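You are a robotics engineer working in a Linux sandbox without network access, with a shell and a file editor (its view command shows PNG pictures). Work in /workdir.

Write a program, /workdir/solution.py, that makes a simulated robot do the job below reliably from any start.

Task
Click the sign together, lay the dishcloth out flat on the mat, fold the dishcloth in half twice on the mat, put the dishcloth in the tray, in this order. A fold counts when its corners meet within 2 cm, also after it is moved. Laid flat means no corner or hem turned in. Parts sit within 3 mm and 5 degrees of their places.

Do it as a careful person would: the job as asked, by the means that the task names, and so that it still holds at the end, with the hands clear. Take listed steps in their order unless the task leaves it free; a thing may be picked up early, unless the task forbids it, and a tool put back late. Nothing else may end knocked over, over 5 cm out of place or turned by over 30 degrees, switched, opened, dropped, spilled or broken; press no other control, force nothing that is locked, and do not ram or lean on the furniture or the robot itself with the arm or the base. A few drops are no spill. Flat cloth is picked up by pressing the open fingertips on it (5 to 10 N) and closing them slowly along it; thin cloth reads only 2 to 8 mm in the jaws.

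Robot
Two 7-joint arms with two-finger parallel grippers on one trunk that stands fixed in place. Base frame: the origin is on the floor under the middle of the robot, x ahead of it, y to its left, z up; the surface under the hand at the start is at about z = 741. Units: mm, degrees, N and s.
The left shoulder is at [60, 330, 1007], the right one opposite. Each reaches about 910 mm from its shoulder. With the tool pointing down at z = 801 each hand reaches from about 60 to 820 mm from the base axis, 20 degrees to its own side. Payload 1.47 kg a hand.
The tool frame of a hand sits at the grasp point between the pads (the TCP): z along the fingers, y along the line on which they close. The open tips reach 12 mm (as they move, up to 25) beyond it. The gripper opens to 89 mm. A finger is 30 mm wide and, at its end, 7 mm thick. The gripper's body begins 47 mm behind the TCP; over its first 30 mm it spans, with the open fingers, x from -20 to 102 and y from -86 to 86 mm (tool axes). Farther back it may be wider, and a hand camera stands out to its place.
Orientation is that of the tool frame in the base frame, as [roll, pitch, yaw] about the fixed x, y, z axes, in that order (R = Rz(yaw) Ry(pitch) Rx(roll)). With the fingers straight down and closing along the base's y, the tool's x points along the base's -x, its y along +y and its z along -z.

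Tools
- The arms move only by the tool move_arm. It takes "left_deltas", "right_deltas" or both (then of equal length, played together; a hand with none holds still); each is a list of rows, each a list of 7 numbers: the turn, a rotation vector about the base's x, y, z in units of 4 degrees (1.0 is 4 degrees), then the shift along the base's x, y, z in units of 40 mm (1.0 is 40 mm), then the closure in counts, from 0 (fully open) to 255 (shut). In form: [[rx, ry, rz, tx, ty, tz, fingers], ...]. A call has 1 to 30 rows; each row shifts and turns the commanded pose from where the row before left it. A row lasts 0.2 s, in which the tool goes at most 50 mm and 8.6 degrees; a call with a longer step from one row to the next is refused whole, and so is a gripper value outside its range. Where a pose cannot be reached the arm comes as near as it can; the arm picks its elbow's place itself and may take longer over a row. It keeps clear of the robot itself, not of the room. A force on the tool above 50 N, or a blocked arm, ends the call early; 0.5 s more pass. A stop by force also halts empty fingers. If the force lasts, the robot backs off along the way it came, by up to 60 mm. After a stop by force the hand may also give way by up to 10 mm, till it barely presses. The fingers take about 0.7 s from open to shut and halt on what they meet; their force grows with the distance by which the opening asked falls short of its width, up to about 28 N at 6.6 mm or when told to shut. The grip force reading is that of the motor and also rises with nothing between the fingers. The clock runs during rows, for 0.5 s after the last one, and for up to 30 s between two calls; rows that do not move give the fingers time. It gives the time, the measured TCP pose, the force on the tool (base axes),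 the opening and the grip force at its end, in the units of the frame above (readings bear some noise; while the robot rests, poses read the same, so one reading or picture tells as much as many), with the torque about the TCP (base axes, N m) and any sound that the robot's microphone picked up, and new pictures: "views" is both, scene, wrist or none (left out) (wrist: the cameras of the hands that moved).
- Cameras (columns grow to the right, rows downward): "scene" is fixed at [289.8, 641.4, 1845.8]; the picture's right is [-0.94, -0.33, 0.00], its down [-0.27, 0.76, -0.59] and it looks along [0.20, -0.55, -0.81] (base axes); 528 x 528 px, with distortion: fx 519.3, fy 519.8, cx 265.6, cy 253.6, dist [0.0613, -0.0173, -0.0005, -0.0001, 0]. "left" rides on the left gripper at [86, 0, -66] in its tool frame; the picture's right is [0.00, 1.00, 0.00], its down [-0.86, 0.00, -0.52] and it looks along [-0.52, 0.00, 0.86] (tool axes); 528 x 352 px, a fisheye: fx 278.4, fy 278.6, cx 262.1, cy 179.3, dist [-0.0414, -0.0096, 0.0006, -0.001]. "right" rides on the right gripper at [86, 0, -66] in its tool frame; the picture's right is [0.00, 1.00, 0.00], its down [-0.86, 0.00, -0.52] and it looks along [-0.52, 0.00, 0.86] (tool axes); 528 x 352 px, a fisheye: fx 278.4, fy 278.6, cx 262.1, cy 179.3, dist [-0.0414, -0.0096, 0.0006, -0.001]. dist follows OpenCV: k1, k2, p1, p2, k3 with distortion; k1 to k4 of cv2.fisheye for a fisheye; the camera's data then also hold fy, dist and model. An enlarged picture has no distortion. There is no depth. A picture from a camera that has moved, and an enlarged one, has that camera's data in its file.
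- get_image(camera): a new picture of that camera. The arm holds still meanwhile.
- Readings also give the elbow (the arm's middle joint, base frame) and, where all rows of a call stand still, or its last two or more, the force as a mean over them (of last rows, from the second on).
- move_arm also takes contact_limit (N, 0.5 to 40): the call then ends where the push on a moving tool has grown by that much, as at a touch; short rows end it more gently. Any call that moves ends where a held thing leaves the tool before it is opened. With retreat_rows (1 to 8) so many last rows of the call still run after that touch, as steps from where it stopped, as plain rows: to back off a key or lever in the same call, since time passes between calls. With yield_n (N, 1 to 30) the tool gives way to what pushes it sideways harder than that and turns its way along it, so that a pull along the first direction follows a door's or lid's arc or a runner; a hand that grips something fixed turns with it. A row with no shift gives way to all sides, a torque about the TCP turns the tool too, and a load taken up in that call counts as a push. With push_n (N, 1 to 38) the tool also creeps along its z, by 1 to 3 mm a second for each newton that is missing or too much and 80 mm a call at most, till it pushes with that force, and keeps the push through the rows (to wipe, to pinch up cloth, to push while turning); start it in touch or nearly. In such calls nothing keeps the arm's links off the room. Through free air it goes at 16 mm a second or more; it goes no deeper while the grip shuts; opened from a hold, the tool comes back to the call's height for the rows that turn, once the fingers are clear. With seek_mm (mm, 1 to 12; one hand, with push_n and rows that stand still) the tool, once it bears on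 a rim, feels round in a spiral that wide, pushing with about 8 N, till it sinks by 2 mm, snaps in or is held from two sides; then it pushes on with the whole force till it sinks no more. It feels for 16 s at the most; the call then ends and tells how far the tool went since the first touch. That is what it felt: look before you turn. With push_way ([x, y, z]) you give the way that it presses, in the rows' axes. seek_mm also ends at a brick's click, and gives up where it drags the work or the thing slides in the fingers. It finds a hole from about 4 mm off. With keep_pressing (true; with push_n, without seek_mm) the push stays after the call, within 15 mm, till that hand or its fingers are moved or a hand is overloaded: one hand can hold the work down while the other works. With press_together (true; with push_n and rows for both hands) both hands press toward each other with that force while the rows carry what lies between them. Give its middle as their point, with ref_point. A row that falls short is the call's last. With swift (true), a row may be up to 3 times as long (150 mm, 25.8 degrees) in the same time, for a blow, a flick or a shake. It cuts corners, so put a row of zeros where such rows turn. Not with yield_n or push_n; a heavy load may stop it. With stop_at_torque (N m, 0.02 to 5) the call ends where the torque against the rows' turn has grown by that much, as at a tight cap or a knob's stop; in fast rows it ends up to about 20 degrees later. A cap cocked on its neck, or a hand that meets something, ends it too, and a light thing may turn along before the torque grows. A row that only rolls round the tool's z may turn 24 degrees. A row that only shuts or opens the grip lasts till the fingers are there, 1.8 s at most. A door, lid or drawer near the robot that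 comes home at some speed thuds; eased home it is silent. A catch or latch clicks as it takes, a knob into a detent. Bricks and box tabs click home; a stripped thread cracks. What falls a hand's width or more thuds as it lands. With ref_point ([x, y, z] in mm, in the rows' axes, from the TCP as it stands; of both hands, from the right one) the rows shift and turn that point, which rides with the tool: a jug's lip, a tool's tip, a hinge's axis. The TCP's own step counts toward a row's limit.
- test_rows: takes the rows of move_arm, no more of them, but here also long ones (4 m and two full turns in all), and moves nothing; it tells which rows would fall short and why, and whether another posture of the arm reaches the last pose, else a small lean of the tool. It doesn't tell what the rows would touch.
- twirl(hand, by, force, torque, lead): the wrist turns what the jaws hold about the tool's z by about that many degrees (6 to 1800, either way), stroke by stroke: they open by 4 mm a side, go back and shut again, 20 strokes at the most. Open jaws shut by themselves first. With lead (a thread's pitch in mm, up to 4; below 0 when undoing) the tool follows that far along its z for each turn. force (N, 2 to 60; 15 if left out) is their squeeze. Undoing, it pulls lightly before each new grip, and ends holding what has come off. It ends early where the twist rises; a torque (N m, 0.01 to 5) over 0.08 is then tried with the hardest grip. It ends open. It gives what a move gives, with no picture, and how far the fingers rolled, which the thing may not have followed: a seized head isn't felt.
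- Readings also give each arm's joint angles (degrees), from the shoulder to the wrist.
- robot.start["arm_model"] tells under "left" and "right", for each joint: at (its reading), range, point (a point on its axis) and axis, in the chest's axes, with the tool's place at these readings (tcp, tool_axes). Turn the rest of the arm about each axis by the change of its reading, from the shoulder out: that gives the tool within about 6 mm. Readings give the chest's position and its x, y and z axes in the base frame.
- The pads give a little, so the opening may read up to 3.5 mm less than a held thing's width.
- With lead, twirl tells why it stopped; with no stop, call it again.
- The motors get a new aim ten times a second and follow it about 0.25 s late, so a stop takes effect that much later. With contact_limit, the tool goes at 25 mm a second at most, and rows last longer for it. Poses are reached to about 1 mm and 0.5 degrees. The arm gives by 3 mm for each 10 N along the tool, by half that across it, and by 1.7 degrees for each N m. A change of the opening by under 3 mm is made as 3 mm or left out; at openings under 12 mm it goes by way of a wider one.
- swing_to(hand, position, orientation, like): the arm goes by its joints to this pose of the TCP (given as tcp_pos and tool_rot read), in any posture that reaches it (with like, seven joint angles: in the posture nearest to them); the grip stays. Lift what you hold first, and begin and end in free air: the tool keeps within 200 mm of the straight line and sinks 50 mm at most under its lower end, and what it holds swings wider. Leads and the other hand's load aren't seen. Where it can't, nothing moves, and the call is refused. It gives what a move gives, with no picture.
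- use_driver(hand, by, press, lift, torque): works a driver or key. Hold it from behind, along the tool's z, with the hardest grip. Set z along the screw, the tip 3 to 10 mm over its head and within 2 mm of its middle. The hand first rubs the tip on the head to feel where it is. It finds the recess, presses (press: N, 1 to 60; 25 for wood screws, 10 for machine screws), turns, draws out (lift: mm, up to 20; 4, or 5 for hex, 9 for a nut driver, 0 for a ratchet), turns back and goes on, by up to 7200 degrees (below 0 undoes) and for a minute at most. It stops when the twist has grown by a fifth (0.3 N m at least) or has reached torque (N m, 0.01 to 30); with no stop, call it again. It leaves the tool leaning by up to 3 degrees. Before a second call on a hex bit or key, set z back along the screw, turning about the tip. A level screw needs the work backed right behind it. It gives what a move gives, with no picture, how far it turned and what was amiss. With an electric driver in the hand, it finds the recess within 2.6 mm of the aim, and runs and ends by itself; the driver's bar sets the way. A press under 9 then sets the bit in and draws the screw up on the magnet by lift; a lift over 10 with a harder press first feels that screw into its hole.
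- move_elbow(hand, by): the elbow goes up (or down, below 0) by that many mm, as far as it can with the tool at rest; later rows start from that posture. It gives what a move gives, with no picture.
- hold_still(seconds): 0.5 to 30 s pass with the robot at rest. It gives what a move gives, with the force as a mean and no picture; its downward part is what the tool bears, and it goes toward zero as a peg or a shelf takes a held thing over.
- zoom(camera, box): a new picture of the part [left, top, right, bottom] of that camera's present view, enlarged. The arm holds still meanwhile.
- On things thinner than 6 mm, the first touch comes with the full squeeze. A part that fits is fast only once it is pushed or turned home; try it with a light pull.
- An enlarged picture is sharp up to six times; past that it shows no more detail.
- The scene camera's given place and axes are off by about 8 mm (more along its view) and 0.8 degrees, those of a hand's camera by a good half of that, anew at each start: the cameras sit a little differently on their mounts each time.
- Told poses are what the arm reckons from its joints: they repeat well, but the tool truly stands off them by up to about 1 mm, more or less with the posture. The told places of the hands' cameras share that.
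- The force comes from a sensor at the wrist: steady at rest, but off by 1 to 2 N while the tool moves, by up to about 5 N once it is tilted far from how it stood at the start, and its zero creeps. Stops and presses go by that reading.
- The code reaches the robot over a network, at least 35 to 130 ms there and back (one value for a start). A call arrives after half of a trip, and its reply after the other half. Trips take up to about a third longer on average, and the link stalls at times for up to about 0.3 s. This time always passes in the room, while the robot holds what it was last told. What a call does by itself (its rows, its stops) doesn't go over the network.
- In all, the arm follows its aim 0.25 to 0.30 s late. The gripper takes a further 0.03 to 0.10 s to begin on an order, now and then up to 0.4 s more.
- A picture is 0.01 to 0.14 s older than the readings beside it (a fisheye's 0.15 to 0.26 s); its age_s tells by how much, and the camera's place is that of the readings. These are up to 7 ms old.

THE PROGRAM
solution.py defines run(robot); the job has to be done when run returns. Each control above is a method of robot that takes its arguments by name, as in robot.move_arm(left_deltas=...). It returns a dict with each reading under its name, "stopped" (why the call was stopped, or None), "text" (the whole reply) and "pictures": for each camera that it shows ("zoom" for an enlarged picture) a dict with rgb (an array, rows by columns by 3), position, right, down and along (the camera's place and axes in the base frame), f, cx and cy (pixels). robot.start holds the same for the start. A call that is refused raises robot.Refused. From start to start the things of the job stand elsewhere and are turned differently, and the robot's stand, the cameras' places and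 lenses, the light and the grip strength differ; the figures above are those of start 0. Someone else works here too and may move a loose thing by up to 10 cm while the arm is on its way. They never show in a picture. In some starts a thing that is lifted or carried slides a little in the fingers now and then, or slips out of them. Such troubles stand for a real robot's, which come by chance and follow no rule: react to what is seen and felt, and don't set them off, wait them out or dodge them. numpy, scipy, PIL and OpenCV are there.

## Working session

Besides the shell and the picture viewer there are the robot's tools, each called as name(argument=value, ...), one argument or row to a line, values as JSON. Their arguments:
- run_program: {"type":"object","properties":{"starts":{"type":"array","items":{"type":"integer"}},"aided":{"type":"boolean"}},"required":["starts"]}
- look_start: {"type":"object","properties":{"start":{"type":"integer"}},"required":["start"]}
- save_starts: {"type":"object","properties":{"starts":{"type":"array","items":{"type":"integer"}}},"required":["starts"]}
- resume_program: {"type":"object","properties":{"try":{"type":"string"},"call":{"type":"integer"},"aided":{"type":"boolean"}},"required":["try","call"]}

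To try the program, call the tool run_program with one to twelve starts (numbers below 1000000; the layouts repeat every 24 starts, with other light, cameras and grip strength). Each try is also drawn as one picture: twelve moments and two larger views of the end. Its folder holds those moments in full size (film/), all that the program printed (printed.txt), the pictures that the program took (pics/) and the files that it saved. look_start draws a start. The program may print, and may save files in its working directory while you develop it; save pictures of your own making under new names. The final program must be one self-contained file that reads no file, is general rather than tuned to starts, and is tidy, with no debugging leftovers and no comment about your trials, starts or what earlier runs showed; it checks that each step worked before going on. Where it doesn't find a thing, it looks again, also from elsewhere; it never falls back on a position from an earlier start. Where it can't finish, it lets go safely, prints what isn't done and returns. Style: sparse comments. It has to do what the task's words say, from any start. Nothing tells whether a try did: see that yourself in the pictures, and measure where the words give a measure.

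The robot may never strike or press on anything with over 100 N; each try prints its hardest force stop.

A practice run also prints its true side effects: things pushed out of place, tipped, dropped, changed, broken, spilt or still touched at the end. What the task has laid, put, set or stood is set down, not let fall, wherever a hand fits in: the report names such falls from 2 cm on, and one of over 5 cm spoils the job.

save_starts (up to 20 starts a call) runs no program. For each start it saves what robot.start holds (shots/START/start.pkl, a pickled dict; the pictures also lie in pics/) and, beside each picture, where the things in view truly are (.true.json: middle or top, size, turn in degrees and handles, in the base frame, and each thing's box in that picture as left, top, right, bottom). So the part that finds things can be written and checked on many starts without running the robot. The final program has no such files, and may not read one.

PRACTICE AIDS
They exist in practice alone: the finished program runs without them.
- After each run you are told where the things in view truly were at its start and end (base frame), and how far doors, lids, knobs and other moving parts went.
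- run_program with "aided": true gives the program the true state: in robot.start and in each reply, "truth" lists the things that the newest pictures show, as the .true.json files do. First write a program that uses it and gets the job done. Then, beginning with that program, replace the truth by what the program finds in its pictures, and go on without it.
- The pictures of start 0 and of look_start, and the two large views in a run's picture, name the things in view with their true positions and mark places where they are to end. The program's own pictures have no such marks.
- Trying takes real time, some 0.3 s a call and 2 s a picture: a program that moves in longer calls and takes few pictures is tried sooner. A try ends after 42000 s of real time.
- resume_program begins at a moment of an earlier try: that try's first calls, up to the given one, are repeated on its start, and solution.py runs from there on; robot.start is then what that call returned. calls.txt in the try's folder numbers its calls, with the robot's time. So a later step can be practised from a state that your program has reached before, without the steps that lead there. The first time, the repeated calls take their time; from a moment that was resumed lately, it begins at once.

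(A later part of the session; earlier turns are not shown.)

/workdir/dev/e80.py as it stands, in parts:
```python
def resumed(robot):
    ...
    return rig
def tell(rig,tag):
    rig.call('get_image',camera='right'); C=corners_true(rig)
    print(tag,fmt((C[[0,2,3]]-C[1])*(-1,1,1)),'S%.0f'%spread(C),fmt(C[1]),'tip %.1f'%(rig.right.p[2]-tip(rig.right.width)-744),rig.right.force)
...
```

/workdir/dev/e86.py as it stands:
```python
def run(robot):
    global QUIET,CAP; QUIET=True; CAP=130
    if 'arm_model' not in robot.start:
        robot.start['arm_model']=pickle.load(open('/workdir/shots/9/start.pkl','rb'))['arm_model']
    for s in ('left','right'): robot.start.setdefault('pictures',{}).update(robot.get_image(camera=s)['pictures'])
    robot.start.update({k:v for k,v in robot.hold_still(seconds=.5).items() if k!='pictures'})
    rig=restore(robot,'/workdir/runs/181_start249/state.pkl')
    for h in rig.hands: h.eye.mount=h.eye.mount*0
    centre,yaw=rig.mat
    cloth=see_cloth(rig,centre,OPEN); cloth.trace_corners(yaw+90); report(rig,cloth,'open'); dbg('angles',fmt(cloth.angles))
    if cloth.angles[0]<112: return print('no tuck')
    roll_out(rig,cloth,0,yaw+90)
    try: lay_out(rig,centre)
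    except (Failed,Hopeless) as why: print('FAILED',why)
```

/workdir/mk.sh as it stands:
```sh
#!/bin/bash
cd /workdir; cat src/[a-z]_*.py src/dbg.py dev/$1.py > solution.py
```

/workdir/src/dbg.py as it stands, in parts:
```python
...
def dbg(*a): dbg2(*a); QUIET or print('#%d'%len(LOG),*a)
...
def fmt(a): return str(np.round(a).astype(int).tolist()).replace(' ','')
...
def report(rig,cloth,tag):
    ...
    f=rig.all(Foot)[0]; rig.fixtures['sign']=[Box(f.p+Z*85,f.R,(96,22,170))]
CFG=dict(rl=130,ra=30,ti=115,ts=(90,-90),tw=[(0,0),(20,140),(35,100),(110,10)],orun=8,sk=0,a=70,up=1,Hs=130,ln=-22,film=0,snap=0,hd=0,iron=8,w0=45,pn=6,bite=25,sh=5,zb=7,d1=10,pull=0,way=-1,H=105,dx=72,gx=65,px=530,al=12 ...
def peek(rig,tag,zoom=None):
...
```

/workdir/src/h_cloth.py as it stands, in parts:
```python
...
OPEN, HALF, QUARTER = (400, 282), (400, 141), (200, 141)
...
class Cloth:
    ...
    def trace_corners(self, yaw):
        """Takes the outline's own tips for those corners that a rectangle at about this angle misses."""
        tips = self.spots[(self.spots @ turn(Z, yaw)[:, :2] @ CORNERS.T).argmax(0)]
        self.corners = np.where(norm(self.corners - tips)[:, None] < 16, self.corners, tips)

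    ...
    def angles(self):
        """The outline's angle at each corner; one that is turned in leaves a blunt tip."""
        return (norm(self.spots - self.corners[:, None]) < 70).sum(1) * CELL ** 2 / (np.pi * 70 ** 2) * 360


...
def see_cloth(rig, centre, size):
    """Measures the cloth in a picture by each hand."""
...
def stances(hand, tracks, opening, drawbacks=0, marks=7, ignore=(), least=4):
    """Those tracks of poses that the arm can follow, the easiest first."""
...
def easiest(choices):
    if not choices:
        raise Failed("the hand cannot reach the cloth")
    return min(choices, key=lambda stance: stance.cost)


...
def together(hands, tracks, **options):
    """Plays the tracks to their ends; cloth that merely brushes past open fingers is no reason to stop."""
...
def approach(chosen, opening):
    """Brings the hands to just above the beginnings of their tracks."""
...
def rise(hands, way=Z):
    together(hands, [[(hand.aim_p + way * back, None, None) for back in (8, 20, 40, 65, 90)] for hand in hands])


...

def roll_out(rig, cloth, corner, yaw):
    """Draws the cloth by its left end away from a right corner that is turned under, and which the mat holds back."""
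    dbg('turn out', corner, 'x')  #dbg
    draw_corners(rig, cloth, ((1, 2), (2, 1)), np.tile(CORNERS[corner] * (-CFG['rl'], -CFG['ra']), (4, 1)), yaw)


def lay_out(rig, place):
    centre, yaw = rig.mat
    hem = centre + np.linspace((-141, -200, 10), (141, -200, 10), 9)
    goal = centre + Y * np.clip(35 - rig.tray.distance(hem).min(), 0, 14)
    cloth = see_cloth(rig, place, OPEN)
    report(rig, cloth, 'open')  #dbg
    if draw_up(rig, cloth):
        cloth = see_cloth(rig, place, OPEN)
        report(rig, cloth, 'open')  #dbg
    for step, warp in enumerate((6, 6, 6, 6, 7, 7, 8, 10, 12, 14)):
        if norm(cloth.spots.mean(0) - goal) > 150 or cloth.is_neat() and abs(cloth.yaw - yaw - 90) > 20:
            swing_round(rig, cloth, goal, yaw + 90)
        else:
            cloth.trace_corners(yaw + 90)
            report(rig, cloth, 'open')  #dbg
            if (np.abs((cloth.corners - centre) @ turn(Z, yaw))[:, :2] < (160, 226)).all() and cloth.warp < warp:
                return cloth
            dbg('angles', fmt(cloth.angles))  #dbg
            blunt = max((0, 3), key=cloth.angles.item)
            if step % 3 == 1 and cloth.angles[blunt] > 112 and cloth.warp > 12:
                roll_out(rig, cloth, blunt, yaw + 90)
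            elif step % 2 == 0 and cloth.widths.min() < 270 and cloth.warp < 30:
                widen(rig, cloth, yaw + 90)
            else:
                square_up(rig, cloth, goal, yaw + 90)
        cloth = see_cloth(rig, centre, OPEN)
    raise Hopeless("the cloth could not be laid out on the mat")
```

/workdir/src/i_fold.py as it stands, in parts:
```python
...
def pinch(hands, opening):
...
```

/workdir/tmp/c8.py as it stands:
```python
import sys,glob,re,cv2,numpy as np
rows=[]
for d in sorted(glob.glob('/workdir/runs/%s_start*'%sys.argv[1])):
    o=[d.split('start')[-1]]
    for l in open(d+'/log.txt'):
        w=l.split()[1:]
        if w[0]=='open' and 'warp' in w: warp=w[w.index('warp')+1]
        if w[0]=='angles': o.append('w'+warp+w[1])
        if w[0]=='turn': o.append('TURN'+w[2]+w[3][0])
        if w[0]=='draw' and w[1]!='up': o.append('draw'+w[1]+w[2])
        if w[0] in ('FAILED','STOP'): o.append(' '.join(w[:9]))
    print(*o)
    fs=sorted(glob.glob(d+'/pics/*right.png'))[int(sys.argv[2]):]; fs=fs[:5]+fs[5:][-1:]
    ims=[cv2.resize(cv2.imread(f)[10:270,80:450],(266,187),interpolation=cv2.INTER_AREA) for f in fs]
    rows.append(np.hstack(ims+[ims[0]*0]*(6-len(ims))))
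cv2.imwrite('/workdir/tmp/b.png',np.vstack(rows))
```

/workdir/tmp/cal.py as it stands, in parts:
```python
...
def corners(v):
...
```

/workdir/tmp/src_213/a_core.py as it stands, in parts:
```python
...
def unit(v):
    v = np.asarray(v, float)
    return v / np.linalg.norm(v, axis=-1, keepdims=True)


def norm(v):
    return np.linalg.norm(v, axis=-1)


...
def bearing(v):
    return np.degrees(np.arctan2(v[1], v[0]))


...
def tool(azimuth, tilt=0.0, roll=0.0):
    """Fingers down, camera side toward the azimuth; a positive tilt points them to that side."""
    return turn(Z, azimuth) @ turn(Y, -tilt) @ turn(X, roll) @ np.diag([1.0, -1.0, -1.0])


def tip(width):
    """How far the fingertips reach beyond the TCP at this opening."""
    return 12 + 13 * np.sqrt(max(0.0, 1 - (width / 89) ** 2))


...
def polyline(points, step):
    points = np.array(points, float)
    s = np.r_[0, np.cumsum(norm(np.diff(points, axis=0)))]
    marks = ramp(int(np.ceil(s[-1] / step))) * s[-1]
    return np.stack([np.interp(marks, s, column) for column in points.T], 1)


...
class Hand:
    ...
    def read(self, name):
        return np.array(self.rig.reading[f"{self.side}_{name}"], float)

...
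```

run_program(
  starts=[77,94,82,80,83,95],
  aided=true,
)

```text
start 77: the program ran to its end; ended at 177 s after 95 calls; force stops 0; side effects: none; picture: runs/219_start77/film.png
truly, at the start (base frame, mm): card frame middle [683.0, -55.0, 768.0], turned -178.0 degrees; offer card middle [697.0, 162.0, 778.0], turned -103.0 degrees; header clip middle [634.0, 251.0, 755.0], turned 95.0 degrees; sign post middle [738.0, -223.0, 749.0], turned 125.0 degrees; sign post middle [677.0, -166.0, 749.0], turned -86.0 degrees; dishcloth middle [400.0, 307.0, 739.0], its own corners [[221.0, 406.0, 675.0], [227.0, 132.0, 738.0], [622.0, 213.0, 741.0], [561.0, 488.0, 741.0]], 100% lying open; mat top [440.0, -50.0, 741.0], turned -90.0 degrees; show tray top [524.0, -487.0, 744.0], turned -81.0 degrees; sign foot middle [665.0, 50.0, 752.0], turned -90.0 degrees; card block middle [696.0, 162.0, 750.0], turned -103.0 degrees; tray middle [524.0, -487.0, 771.0], turned -81.0 degrees
truly, at the end (base frame, mm): card frame middle [683.0, -55.0, 768.0], turned -178.0 degrees; offer card middle [697.0, 162.0, 778.0], turned -103.0 degrees; header clip middle [634.0, 251.0, 755.0], turned 95.0 degrees; sign post middle [738.0, -223.0, 749.0], turned 125.0 degrees; sign post middle [677.0, -166.0, 749.0], turned -86.0 degrees; dishcloth middle [448.0, -40.0, 742.0], its own corners [[304.0, -246.0, 742.0], [581.0, -241.0, 745.0], [585.0, 154.0, 742.0], [305.0, 155.0, 742.0]], 100% lying open; mat top [440.0, -50.0, 741.0], turned -90.0 degrees; show tray top [524.0, -487.0, 744.0], turned -81.0 degrees

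start 94: the program ran to its end; ended at 228 s after 119 calls; force stops 0; side effects: none; picture: runs/219_start94/film.png
truly, at the start (base frame, mm): card frame middle [702.0, -204.0, 768.0], turned -170.0 degrees; offer card middle [639.0, 302.0, 778.0], turned -62.0 degrees; header clip middle [679.0, 409.0, 755.0], turned 107.0 degrees; sign post middle [761.0, -99.0, 749.0], turned -139.0 degrees; sign post middle [645.0, -81.0, 749.0], turned -127.0 degrees; dishcloth middle [405.0, 338.0, 739.0], its own corners [[227.0, 515.0, 731.0], [223.0, 237.0, 686.0], [576.0, 168.0, 742.0], [620.0, 446.0, 741.0]], 100% lying open; mat top [440.0, 0.0, 741.0], turned -90.0 degrees; show tray top [540.0, -423.0, 744.0], turned -98.0 degrees; card block middle [637.0, 301.0, 750.0], turned -62.0 degrees; tray middle [540.0, -423.0, 771.0], turned -98.0 degrees; sign foot middle [665.0, 100.0, 752.0], turned -90.0 degrees
truly, at the end (base frame, mm): card frame middle [702.0, -204.0, 768.0], turned -170.0 degrees; offer card middle [639.0, 302.0, 778.0], turned -62.0 degrees; header clip middle [679.0, 409.0, 755.0], turned 107.0 degrees; sign post middle [761.0, -99.0, 749.0], turned -139.0 degrees; sign post middle [645.0, -81.0, 749.0], turned -127.0 degrees; dishcloth middle [447.0, 4.0, 742.0], its own corners [[301.0, -202.0, 742.0], [579.0, -198.0, 743.0], [586.0, 201.0, 742.0], [308.0, 200.0, 742.0]], 100% lying open; mat top [440.0, 0.0, 741.0], turned -90.0 degrees; show tray top [540.0, -423.0, 744.0], turned -98.0 degrees

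start 82: the program ran to its end; ended at 350 s after 191 calls; force stops 0; side effects: none; picture: runs/219_start82/film.png
truly, at the start (base frame, mm): card frame middle [700.0, -240.0, 768.0], turned -79.0 degrees; offer card middle [743.0, 162.0, 778.0], turned -100.0 degrees; header clip middle [721.0, 269.0, 755.0], turned -3.0 degrees; sign post middle [676.0, -98.0, 750.0], turned -20.0 degrees; sign post middle [767.0, -70.0, 749.0], turned 109.0 degrees; dishcloth middle [461.0, 312.0, 740.0], its own corners [[267.0, 431.0, 698.0], [274.0, 153.0, 736.0], [673.0, 198.0, 741.0], [637.0, 477.0, 741.0]], 100% lying open; mat top [490.0, -50.0, 741.0], turned -90.0 degrees; show tray top [592.0, -472.0, 744.0], turned -91.0 degrees; sign foot middle [715.0, 50.0, 752.0], turned -90.0 degrees
truly, at the end (base frame, mm): card frame middle [700.0, -240.0, 768.0], turned -79.0 degrees; offer card middle [743.0, 162.0, 778.0], turned -100.0 degrees; header clip middle [721.0, 269.0, 755.0], turned -3.0 degrees; sign post middle [685.0, -75.0, 749.0], turned 70.0 degrees; sign post middle [767.0, -70.0, 749.0], turned 109.0 degrees; dishcloth middle [459.0, 87.0, 742.0], its own corners [[320.0, -125.0, 742.0], [514.0, -24.0, 742.0], [591.0, 283.0, 741.0], [320.0, 277.0, 741.0]], 96% lying open; mat top [490.0, -50.0, 741.0], turned -90.0 degrees; show tray top [592.0, -472.0, 744.0], turned -91.0 degrees; tray middle [592.0, -472.0, 771.0], turned -91.0 degrees; sign foot middle [715.0, 50.0, 752.0], turned -90.0 degrees
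FAILED call cap

start 80: the program ran to its end; ended at 256 s after 135 calls; force stops 0; side effects: none; picture: runs/219_start80/film.png
truly, at the start (base frame, mm): card frame middle [684.0, -127.0, 768.0], turned -114.0 degrees; offer card middle [679.0, 257.0, 778.0], turned -88.0 degrees; header clip middle [702.0, 403.0, 755.0], turned 6.0 degrees; sign post middle [610.0, 261.0, 749.0], turned -27.0 degrees; sign post middle [803.0, -183.0, 749.0], turned 130.0 degrees; dishcloth middle [409.0, 314.0, 740.0], its own corners [[273.0, 526.0, 741.0], [222.0, 265.0, 677.0], [545.0, 121.0, 742.0], [633.0, 347.0, 741.0]], 97% lying open; mat top [440.0, 0.0, 741.0], turned -90.0 degrees; show tray top [522.0, -421.0, 744.0], turned -87.0 degrees; card block middle [677.0, 256.0, 750.0], turned -88.0 degrees; sign foot middle [665.0, 100.0, 752.0], turned -90.0 degrees; tray middle [522.0, -421.0, 771.0], turned -87.0 degrees
truly, at the end (base frame, mm): card frame middle [684.0, -127.0, 768.0], turned -114.0 degrees; offer card middle [679.0, 257.0, 778.0], turned -88.0 degrees; header clip middle [702.0, 403.0, 755.0], turned 6.0 degrees; sign post middle [610.0, 261.0, 749.0], turned -27.0 degrees; sign post middle [803.0, -183.0, 749.0], turned 130.0 degrees; dishcloth middle [439.0, 9.0, 742.0], its own corners [[299.0, -199.0, 742.0], [577.0, -186.0, 743.0], [571.0, 207.0, 742.0], [297.0, 201.0, 742.0]], 100% lying open; mat top [440.0, 0.0, 741.0], turned -90.0 degrees; show tray top [522.0, -421.0, 744.0], turned -87.0 degrees

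start 83: the program ran to its end; ended at 179 s after 99 calls; force stops 0; side effects: none; picture: runs/219_start83/film.png
truly, at the start (base frame, mm): card frame middle [715.0, -44.0, 768.0], turned 104.0 degrees; offer card middle [625.0, 317.0, 778.0], turned -119.0 degrees; header clip middle [758.0, 407.0, 755.0], turned -20.0 degrees; sign post middle [694.0, -169.0, 749.0], turned -71.0 degrees; sign post middle [615.0, 53.0, 750.0], turned -17.0 degrees; dishcloth middle [400.0, 460.0, 739.0], its own corners [[233.0, 651.0, 740.0], [225.0, 379.0, 673.0], [556.0, 276.0, 742.0], [623.0, 549.0, 741.0]], 99% lying open; mat top [440.0, 50.0, 741.0], turned -90.0 degrees; show tray top [565.0, -367.0, 744.0], turned -94.0 degrees; card block middle [623.0, 318.0, 750.0], turned -119.0 degrees; tray middle [565.0, -367.0, 771.0], turned -94.0 degrees; sign foot middle [665.0, 150.0, 752.0], turned -90.0 degrees
truly, at the end (base frame, mm): card frame middle [715.0, -44.0, 768.0], turned 104.0 degrees; offer card middle [625.0, 317.0, 778.0], turned -119.0 degrees; header clip middle [758.0, 407.0, 755.0], turned -20.0 degrees; sign post middle [694.0, -169.0, 749.0], turned -71.0 degrees; sign post middle [617.0, 58.0, 750.0], turned 70.0 degrees; dishcloth middle [442.0, 53.0, 742.0], its own corners [[299.0, -151.0, 742.0], [576.0, -152.0, 742.0], [581.0, 247.0, 742.0], [301.0, 250.0, 742.0]], 100% lying open; mat top [440.0, 50.0, 741.0], turned -90.0 degrees; show tray top [565.0, -367.0, 744.0], turned -94.0 degrees

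start 95: the program ran to its end; ended at 362 s after 191 calls; force stops 0; side effects: none; picture: runs/219_start95/film.png
truly, at the start (base frame, mm): card frame middle [769.0, -265.0, 768.0], turned -172.0 degrees; offer card middle [757.0, 193.0, 778.0], turned -61.0 degrees; header clip middle [639.0, 404.0, 755.0], turned -21.0 degrees; sign post middle [698.0, -104.0, 749.0], turned 169.0 degrees; sign post middle [768.0, 85.0, 749.0], turned 62.0 degrees; dishcloth middle [460.0, 263.0, 740.0], its own corners [[267.0, 393.0, 703.0], [269.0, 113.0, 731.0], [666.0, 141.0, 741.0], [633.0, 399.0, 772.0]], 100% lying open; mat top [490.0, -50.0, 741.0], turned -90.0 degrees; show tray top [537.0, -486.0, 744.0], turned -103.0 degrees; tray middle [537.0, -486.0, 771.0], turned -103.0 degrees; card block middle [756.0, 192.0, 750.0], turned -61.0 degrees; sign foot middle [715.0, 50.0, 752.0], turned -90.0 degrees
truly, at the end (base frame, mm): card frame middle [769.0, -265.0, 768.0], turned -172.0 degrees; offer card middle [757.0, 193.0, 778.0], turned -61.0 degrees; header clip middle [639.0, 404.0, 755.0], turned -21.0 degrees; sign post middle [698.0, -104.0, 749.0], turned 169.0 degrees; sign post middle [768.0, 85.0, 749.0], turned 62.0 degrees; dishcloth middle [461.0, 89.0, 742.0], its own corners [[316.0, -119.0, 742.0], [561.0, -73.0, 743.0], [601.0, 286.0, 741.0], [324.0, 282.0, 742.0]], 98% lying open; mat top [490.0, -50.0, 741.0], turned -90.0 degrees; show tray top [537.0, -486.0, 744.0], turned -103.0 degrees; tray middle [537.0, -486.0, 771.0], turned -103.0 degrees
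FAILED call cap
```

```bash
cd /workdir; cp tmp/final_213.py solution.py; python3 tmp/c8.py 219 3
```

```text
77 w27[125,89,90,81] TURN0x draw(1,2) w9[91,89,92,56] draw(1,0)
80 w42[121,89,99,76] TURN0x draw(1,2) w13[91,91,100,57] draw(1,2) w15[90,81,99,57] draw(1,0) w11[91,81,93,76] draw(2,3)
82 w74[132,91,92,81] TURN0x draw(1,2) w68[146,97,69,59] draw(1,0) w64[137,82,90,77] draw(1,0) w63[127,78,90,78] TURN0x draw(1,2) w66[135,83,89,77] draw(1,0) w66[135,93,91,80] draw(2,3) w62[152,93,89,76] TURN0x draw(1,2)
83 w29[92,95,90,77] draw(2,3) w13[87,92,87,77] draw(1,0)
94 w33[102,92,89,74] draw(1,0) w7[86,82,89,78] draw(2,3) w6[90,85,86,75] draw(1,0)
95 w59[145,88,89,75] TURN0x draw(1,2) w48[142,92,94,77] draw(1,0) w48[139,83,90,82] draw(2,3) w45[159,85,91,72] TURN0x draw(1,2) w43[164,83,89,39] draw(1,0) w49[139,77,91,79] draw(2,3) w45[161,83,89,71] TURN0x draw(1,2)
```

View /workdir/tmp/b.png

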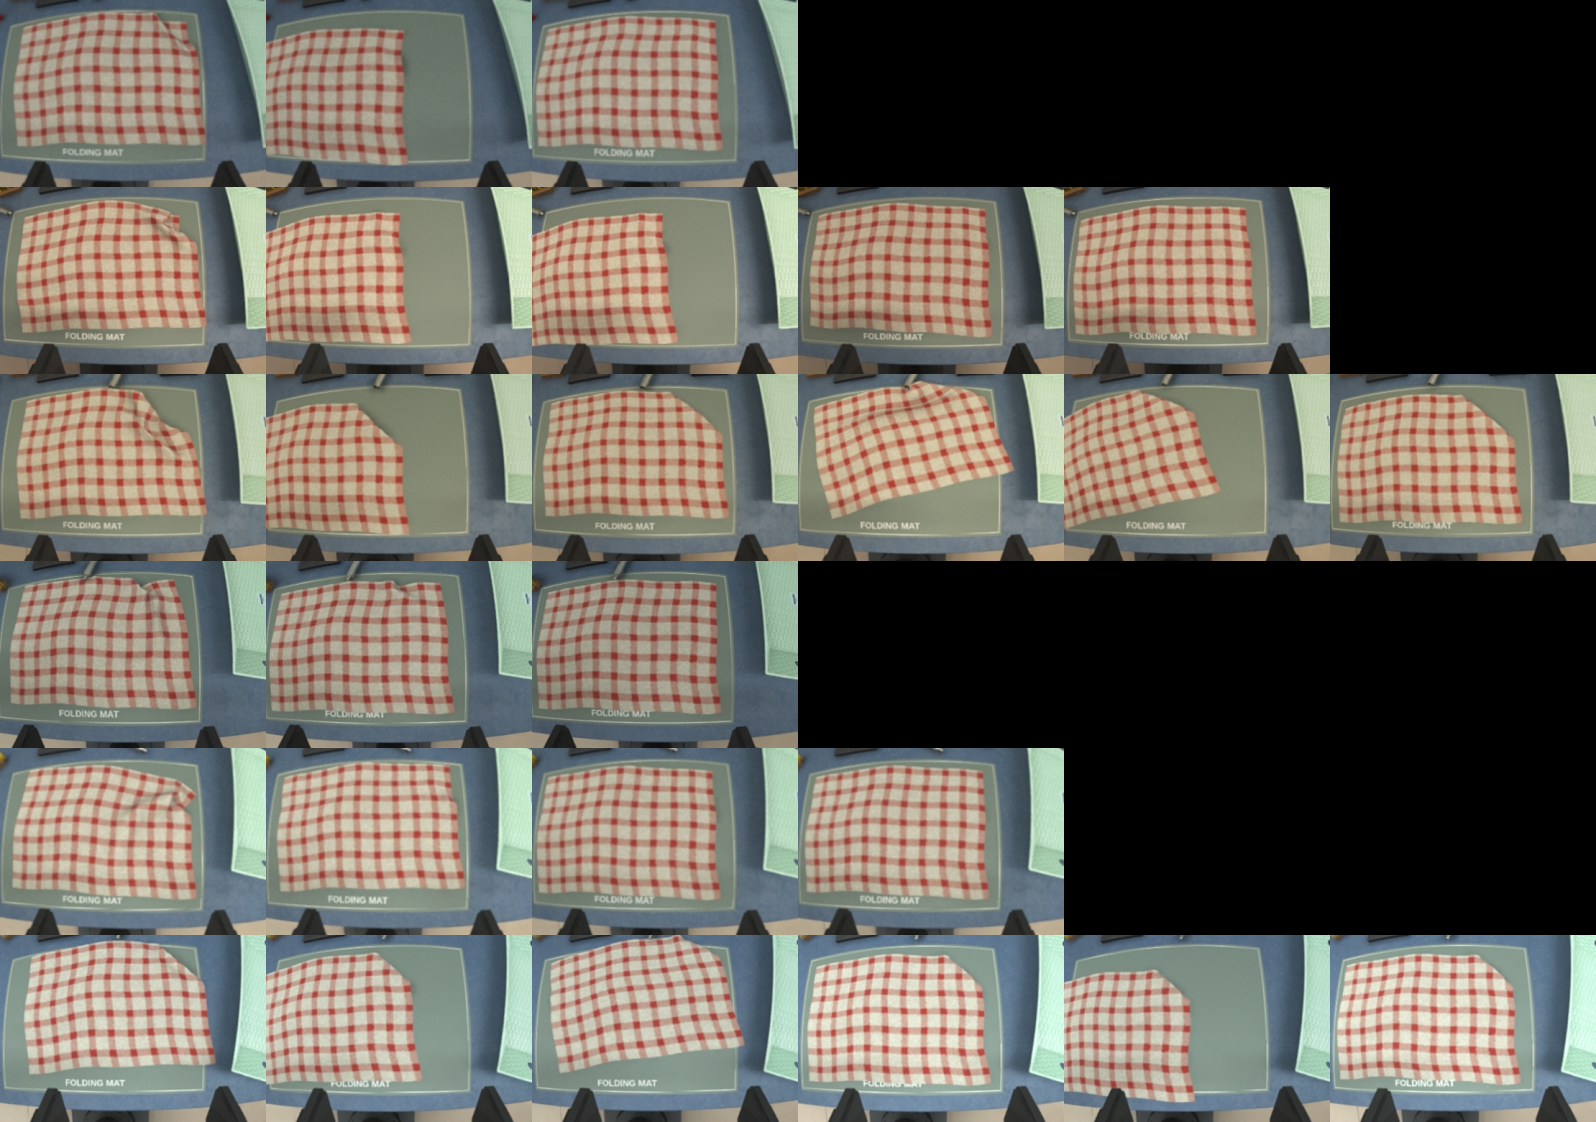

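```bash
cd /workdir; python3 - <<'E'
s=open('src/h_cloth.py').read()
a=s.index('def roll_out'); b=s.index('def lay_out')
s=s[:a]+'''def turn_out(rig, cloth, i):
    """Pinches the cloth beside a corner that is turned in, lifts it till this hangs and lays it down so that it trails."""
    missing = cloth.corners[i - 1] + cloth.corners[i - 3] - cloth.corners[i - 2]
    bend = cloth.spots[norm(cloth.spots - missing).argsort()[:12]].mean(0)
    inward, flap = unit(bend - missing), np.clip(norm(bend - missing), 30, 70)
    p = bend + inward * CFG['tb'] + Z * tip(50)
    way = [(0, 0), *polyline([(0, 0), (-35, flap + 25), (-35, flap - 10), (flap - 30, 14), (flap - 25, 8)], 8)]
    tracks = [[(p + inward * d + Z * z, tool(bearing(inward) + spin)) for d, z in way] for spin in (90, -90)]
    stance = easiest([stance for hand in rig.hands for stance in stances(hand, tracks, 50)])
    dbg('turn out', i, stance.hand.side, '%.0f %.0f' % (norm(bend - missing), bearing(inward)))  #dbg
    hands = approach([stance], 50)
    pinch(hands, 50)
    together(hands, [[(p, R, None) for p, R in stance.track[1:]] + [(None, None, w) for w in (15, 30, 50, 50)]])
    rise(hands)


'''+s[b:]
s=s.replace('''            blunt = max((0, 3), key=cloth.angles.item)
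            if step % 3 == 1 and cloth.angles[blunt] > 112 and cloth.warp > 12:
                roll_out(rig, cloth, blunt, yaw + 90)
''','''            if step % 3 == 1 and cloth.angles.max() > 126 and cloth.warp > 12:
                turn_out(rig, cloth, cloth.angles.argmax())
''')
open('src/h_cloth.py','w').write(s)
d=open('src/dbg.py').read().replace("CFG=dict(","CFG=dict(tb=30,"); open('src/dbg.py','w').write(d)
e=open('dev/e80.py').read(); e=e[:e.index('def tell')]+'''
def run(robot):
    global CAP; CAP=85
    rig=resumed(robot); centre,yaw=rig.mat
    cloth=see_cloth(rig,centre,OPEN); cloth.trace_corners(yaw+90); report(rig,cloth,'open'); dbg('angles',fmt(cloth.angles))
    try: turn_out(rig,cloth,cloth.angles.argmax()); lay_out(rig,centre)
    except (Failed,Hopeless) as why: print('FAILED',why)
'''
open('dev/e86.py','w').write(e)
E
grep -E "angles|draw |turn" runs/219_start95/log.txt | cut -c1-30 | tr '\n' ';'; grep -E "angles|draw |turn" runs/219_start82/log.txt | cut -c1-30 | tr '\n' ';'; echo "219_start95 tb=30" > dev/cfgs.txt; ./mk.sh e86
```

```text
#12 draw up 40 -29;#53 angles [145,88,89,75];#53 turn out 0 x;#53 draw (1, 2) [[130,30],[130;#74 angles [142,92,94,77];#74 draw (1, 0) [[-98,-69],[-9;#93 angles [139,83,90,82];#93 draw (2, 3) [[0,-5],[-1,10;#113 angles [159,85,91,72];#113 turn out 0 x;#113 draw (1, 2) [[130,30],[13;#134 angles [164,83,89,39];#134 draw (1, 0) [[-158,-87],[;#153 angles [139,77,91,79];#153 draw (2, 3) [[12,-21],[9,;#175 angles [161,83,89,71];#175 turn out 0 x;#175 draw (1, 2) [[130,30],[13;#12 draw up 5 -35;#53 angles [132,91,92,81];#53 turn out 0 x;#53 draw (1, 2) [[130,30],[130;#74 angles [146,97,69,59];#74 draw (1, 0) [[-202,-29],[-;#93 angles [137,82,90,77];#93 draw (1, 0) [[0,-89],[3,13;#113 angles [127,78,90,78];#113 turn out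 0 x;#113 draw (1, 2) [[130,30],[13;#134 angles [135,83,89,77];#134 draw (1, 0) [[-124,-47],[;#153 angles [135,93,91,80];#153 draw (2, 3) [[-4,-3],[-10;#175 angles [152,93,89,76];#175 turn out 0 x;#175 draw (1, 2) [[130,30],[13;
```

resume_program(
  try="219_start95",
  call=112,
  aided=true,
)

```text
start 95: the program ran to its end; ended at 382 s after 89 calls; force stops 0; side effects: none; picture: runs/220_start95/film.png
truly, at the start (base frame, mm): card frame middle [769.0, -265.0, 768.0], turned -172.0 degrees; offer card middle [757.0, 193.0, 778.0], turned -61.0 degrees; header clip middle [639.0, 404.0, 755.0], turned -21.0 degrees; sign post middle [698.0, -104.0, 749.0], turned 169.0 degrees; sign post middle [768.0, 85.0, 749.0], turned 62.0 degrees; dishcloth middle [460.0, 263.0, 740.0], its own corners [[267.0, 393.0, 703.0], [269.0, 113.0, 731.0], [666.0, 141.0, 741.0], [633.0, 399.0, 772.0]], 100% lying open; mat top [490.0, -50.0, 741.0], turned -90.0 degrees; show tray top [537.0, -486.0, 744.0], turned -103.0 degrees; tray middle [537.0, -486.0, 771.0], turned -103.0 degrees; card block middle [756.0, 192.0, 750.0], turned -61.0 degrees; sign foot middle [715.0, 50.0, 752.0], turned -90.0 degrees
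truly, at the end (base frame, mm): card frame middle [769.0, -265.0, 768.0], turned -172.0 degrees; offer card middle [757.0, 193.0, 778.0], turned -61.0 degrees; header clip middle [639.0, 404.0, 755.0], turned -21.0 degrees; sign post middle [698.0, -104.0, 749.0], turned 169.0 degrees; sign post middle [768.0, 85.0, 749.0], turned 62.0 degrees; dishcloth middle [502.0, -98.0, 742.0], its own corners [[348.0, -294.0, 741.0], [588.0, -255.0, 742.0], [647.0, 88.0, 742.0], [372.0, 99.0, 743.0]], 96% lying open; mat top [490.0, -50.0, 741.0], turned -90.0 degrees; show tray top [537.0, -486.0, 744.0], turned -103.0 degrees; sign foot middle [715.0, 50.0, 752.0], turned -90.0 degrees; card block middle [756.0, 192.0, 750.0], turned -61.0 degrees; leaflet middle [906.0, 25.0, 873.0], turned -90.0 degrees; tray middle [537.0, -486.0, 771.0], turned -103.0 degrees
FAILED call cap
```

```bash
cd /workdir; echo "219_start82 tb=30" > dev/cfgs.txt
```

```text
(no output)
```

resume_program(
  try="219_start82",
  call=92,
  aided=true,
)

```text
start 82: the program ran to its end; ended at 342 s after 89 calls; force stops 0; side effects: show towel is still touched; picture: runs/221_start82/film.png
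truly, at the start (base frame, mm): card frame middle [700.0, -240.0, 768.0], turned -79.0 degrees; offer card middle [743.0, 162.0, 778.0], turned -100.0 degrees; header clip middle [721.0, 269.0, 755.0], turned -3.0 degrees; sign post middle [676.0, -98.0, 750.0], turned -20.0 degrees; sign post middle [767.0, -70.0, 749.0], turned 109.0 degrees; dishcloth middle [461.0, 312.0, 740.0], its own corners [[267.0, 431.0, 698.0], [274.0, 153.0, 736.0], [673.0, 198.0, 741.0], [637.0, 477.0, 741.0]], 100% lying open; mat top [490.0, -50.0, 741.0], turned -90.0 degrees; show tray top [592.0, -472.0, 744.0], turned -91.0 degrees; sign foot middle [715.0, 50.0, 752.0], turned -90.0 degrees
truly, at the end (base frame, mm): card frame middle [700.0, -240.0, 768.0], turned -79.0 degrees; offer card middle [743.0, 162.0, 778.0], turned -100.0 degrees; header clip middle [721.0, 269.0, 755.0], turned -3.0 degrees; sign post middle [667.0, -123.0, 750.0], turned -116.0 degrees; sign post middle [767.0, -70.0, 749.0], turned 109.0 degrees; dishcloth middle [490.0, -63.0, 744.0], its own corners [[357.0, -270.0, 742.0], [507.0, -158.0, 763.0], [633.0, 127.0, 742.0], [356.0, 120.0, 742.0]], 84% lying open; mat top [490.0, -50.0, 741.0], turned -90.0 degrees; show tray top [592.0, -472.0, 744.0], turned -91.0 degrees; sign foot middle [715.0, 50.0, 752.0], turned -90.0 degrees; card block middle [741.0, 163.0, 750.0], turned -100.0 degrees; tray middle [592.0, -472.0, 771.0], turned -91.0 degrees; leaflet middle [909.0, 50.0, 873.0], turned -90.0 degrees
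FAILED call cap
```

```bash
cd /workdir; python3 tmp/c8.py '22[01]' 1
```

```text
95 w45[159,85,90,72] TURN0r w102[135,87,93,65] draw(2,3) w61[116,88,88,73] draw(1,0) w50[126,91,87,76] draw(1,0)
82 w62[151,82,89,77] TURN0r w107[45,97,102,84] draw(2,3) w74[127,81,90,78] TURN0r w87[124,85,85,74] draw(1,0)
```

View /workdir/tmp/b.png

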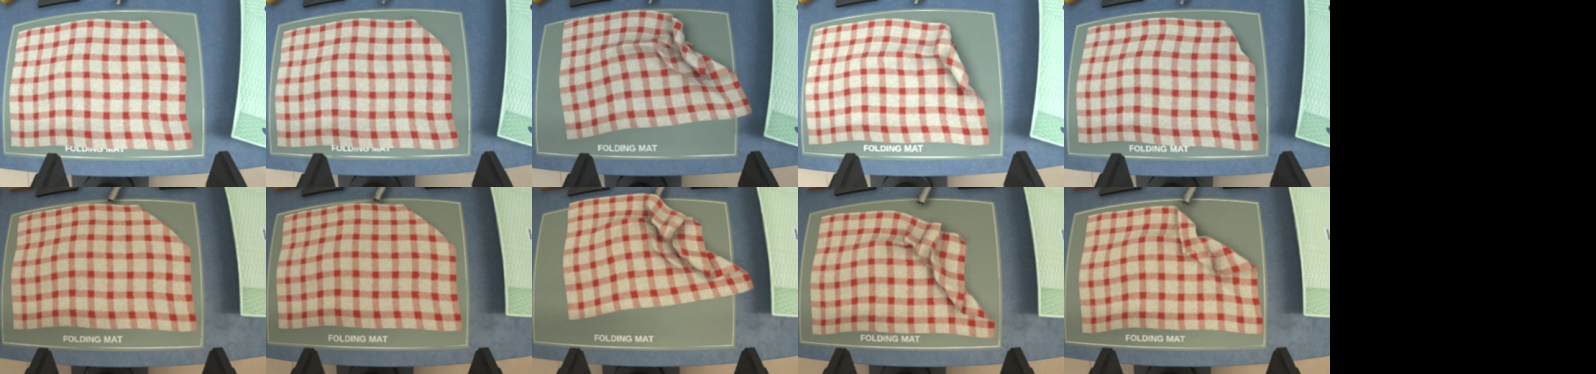

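```bash
cd /workdir; cp tmp/final_213.py solution.py; cp tmp/src_213/h_cloth.py src/h_cloth.py; diff -r src tmp/src_213; wc -l solution.py
```

```text
diff -r src/dbg.py tmp/src_213/dbg.py
126c126
< CFG=dict(tb=30,rl=130,ra=30,ti=115,ts=(90,-90),tw=[(0,0),(20,140),(35,100),(110,10)],orun=8,sk=0,a=70,up=1,Hs=130,ln=-22,film=0,snap=0,hd=0,iron=8,w0=45,pn=6,bite=25,sh=5,zb=7,d1=10,pull=0,way=-1,H=105,dx=72,gx=65,px=530,al=12,v=12,so=-3)
---
> CFG=dict(orun=8,sk=0,a=70,up=1,Hs=130,ln=-22,film=0,snap=0,hd=0,iron=8,w0=45,pn=6,bite=25,sh=3.5,zb=7,d1=10,pull=0,way=-1,H=105,dx=72,gx=65,px=530,al=12,v=12,so=-3)
diff -r src/i_fold.py tmp/src_213/i_fold.py
144c144
<     shift = along * ((far_end(hand, end) - end) @ along - overrun) + across * (0.14 * pull - CFG['sh'])
---
>     shift = along * ((far_end(hand, end) - end) @ along - overrun) + across * (0.14 * pull - 5)
2632 solution.py
```

```bash
cd /workdir; cp tmp/src_213/i_fold.py src/i_fold.py; cmp solution.py tmp/final_213.py && echo same
```

```text
same
```

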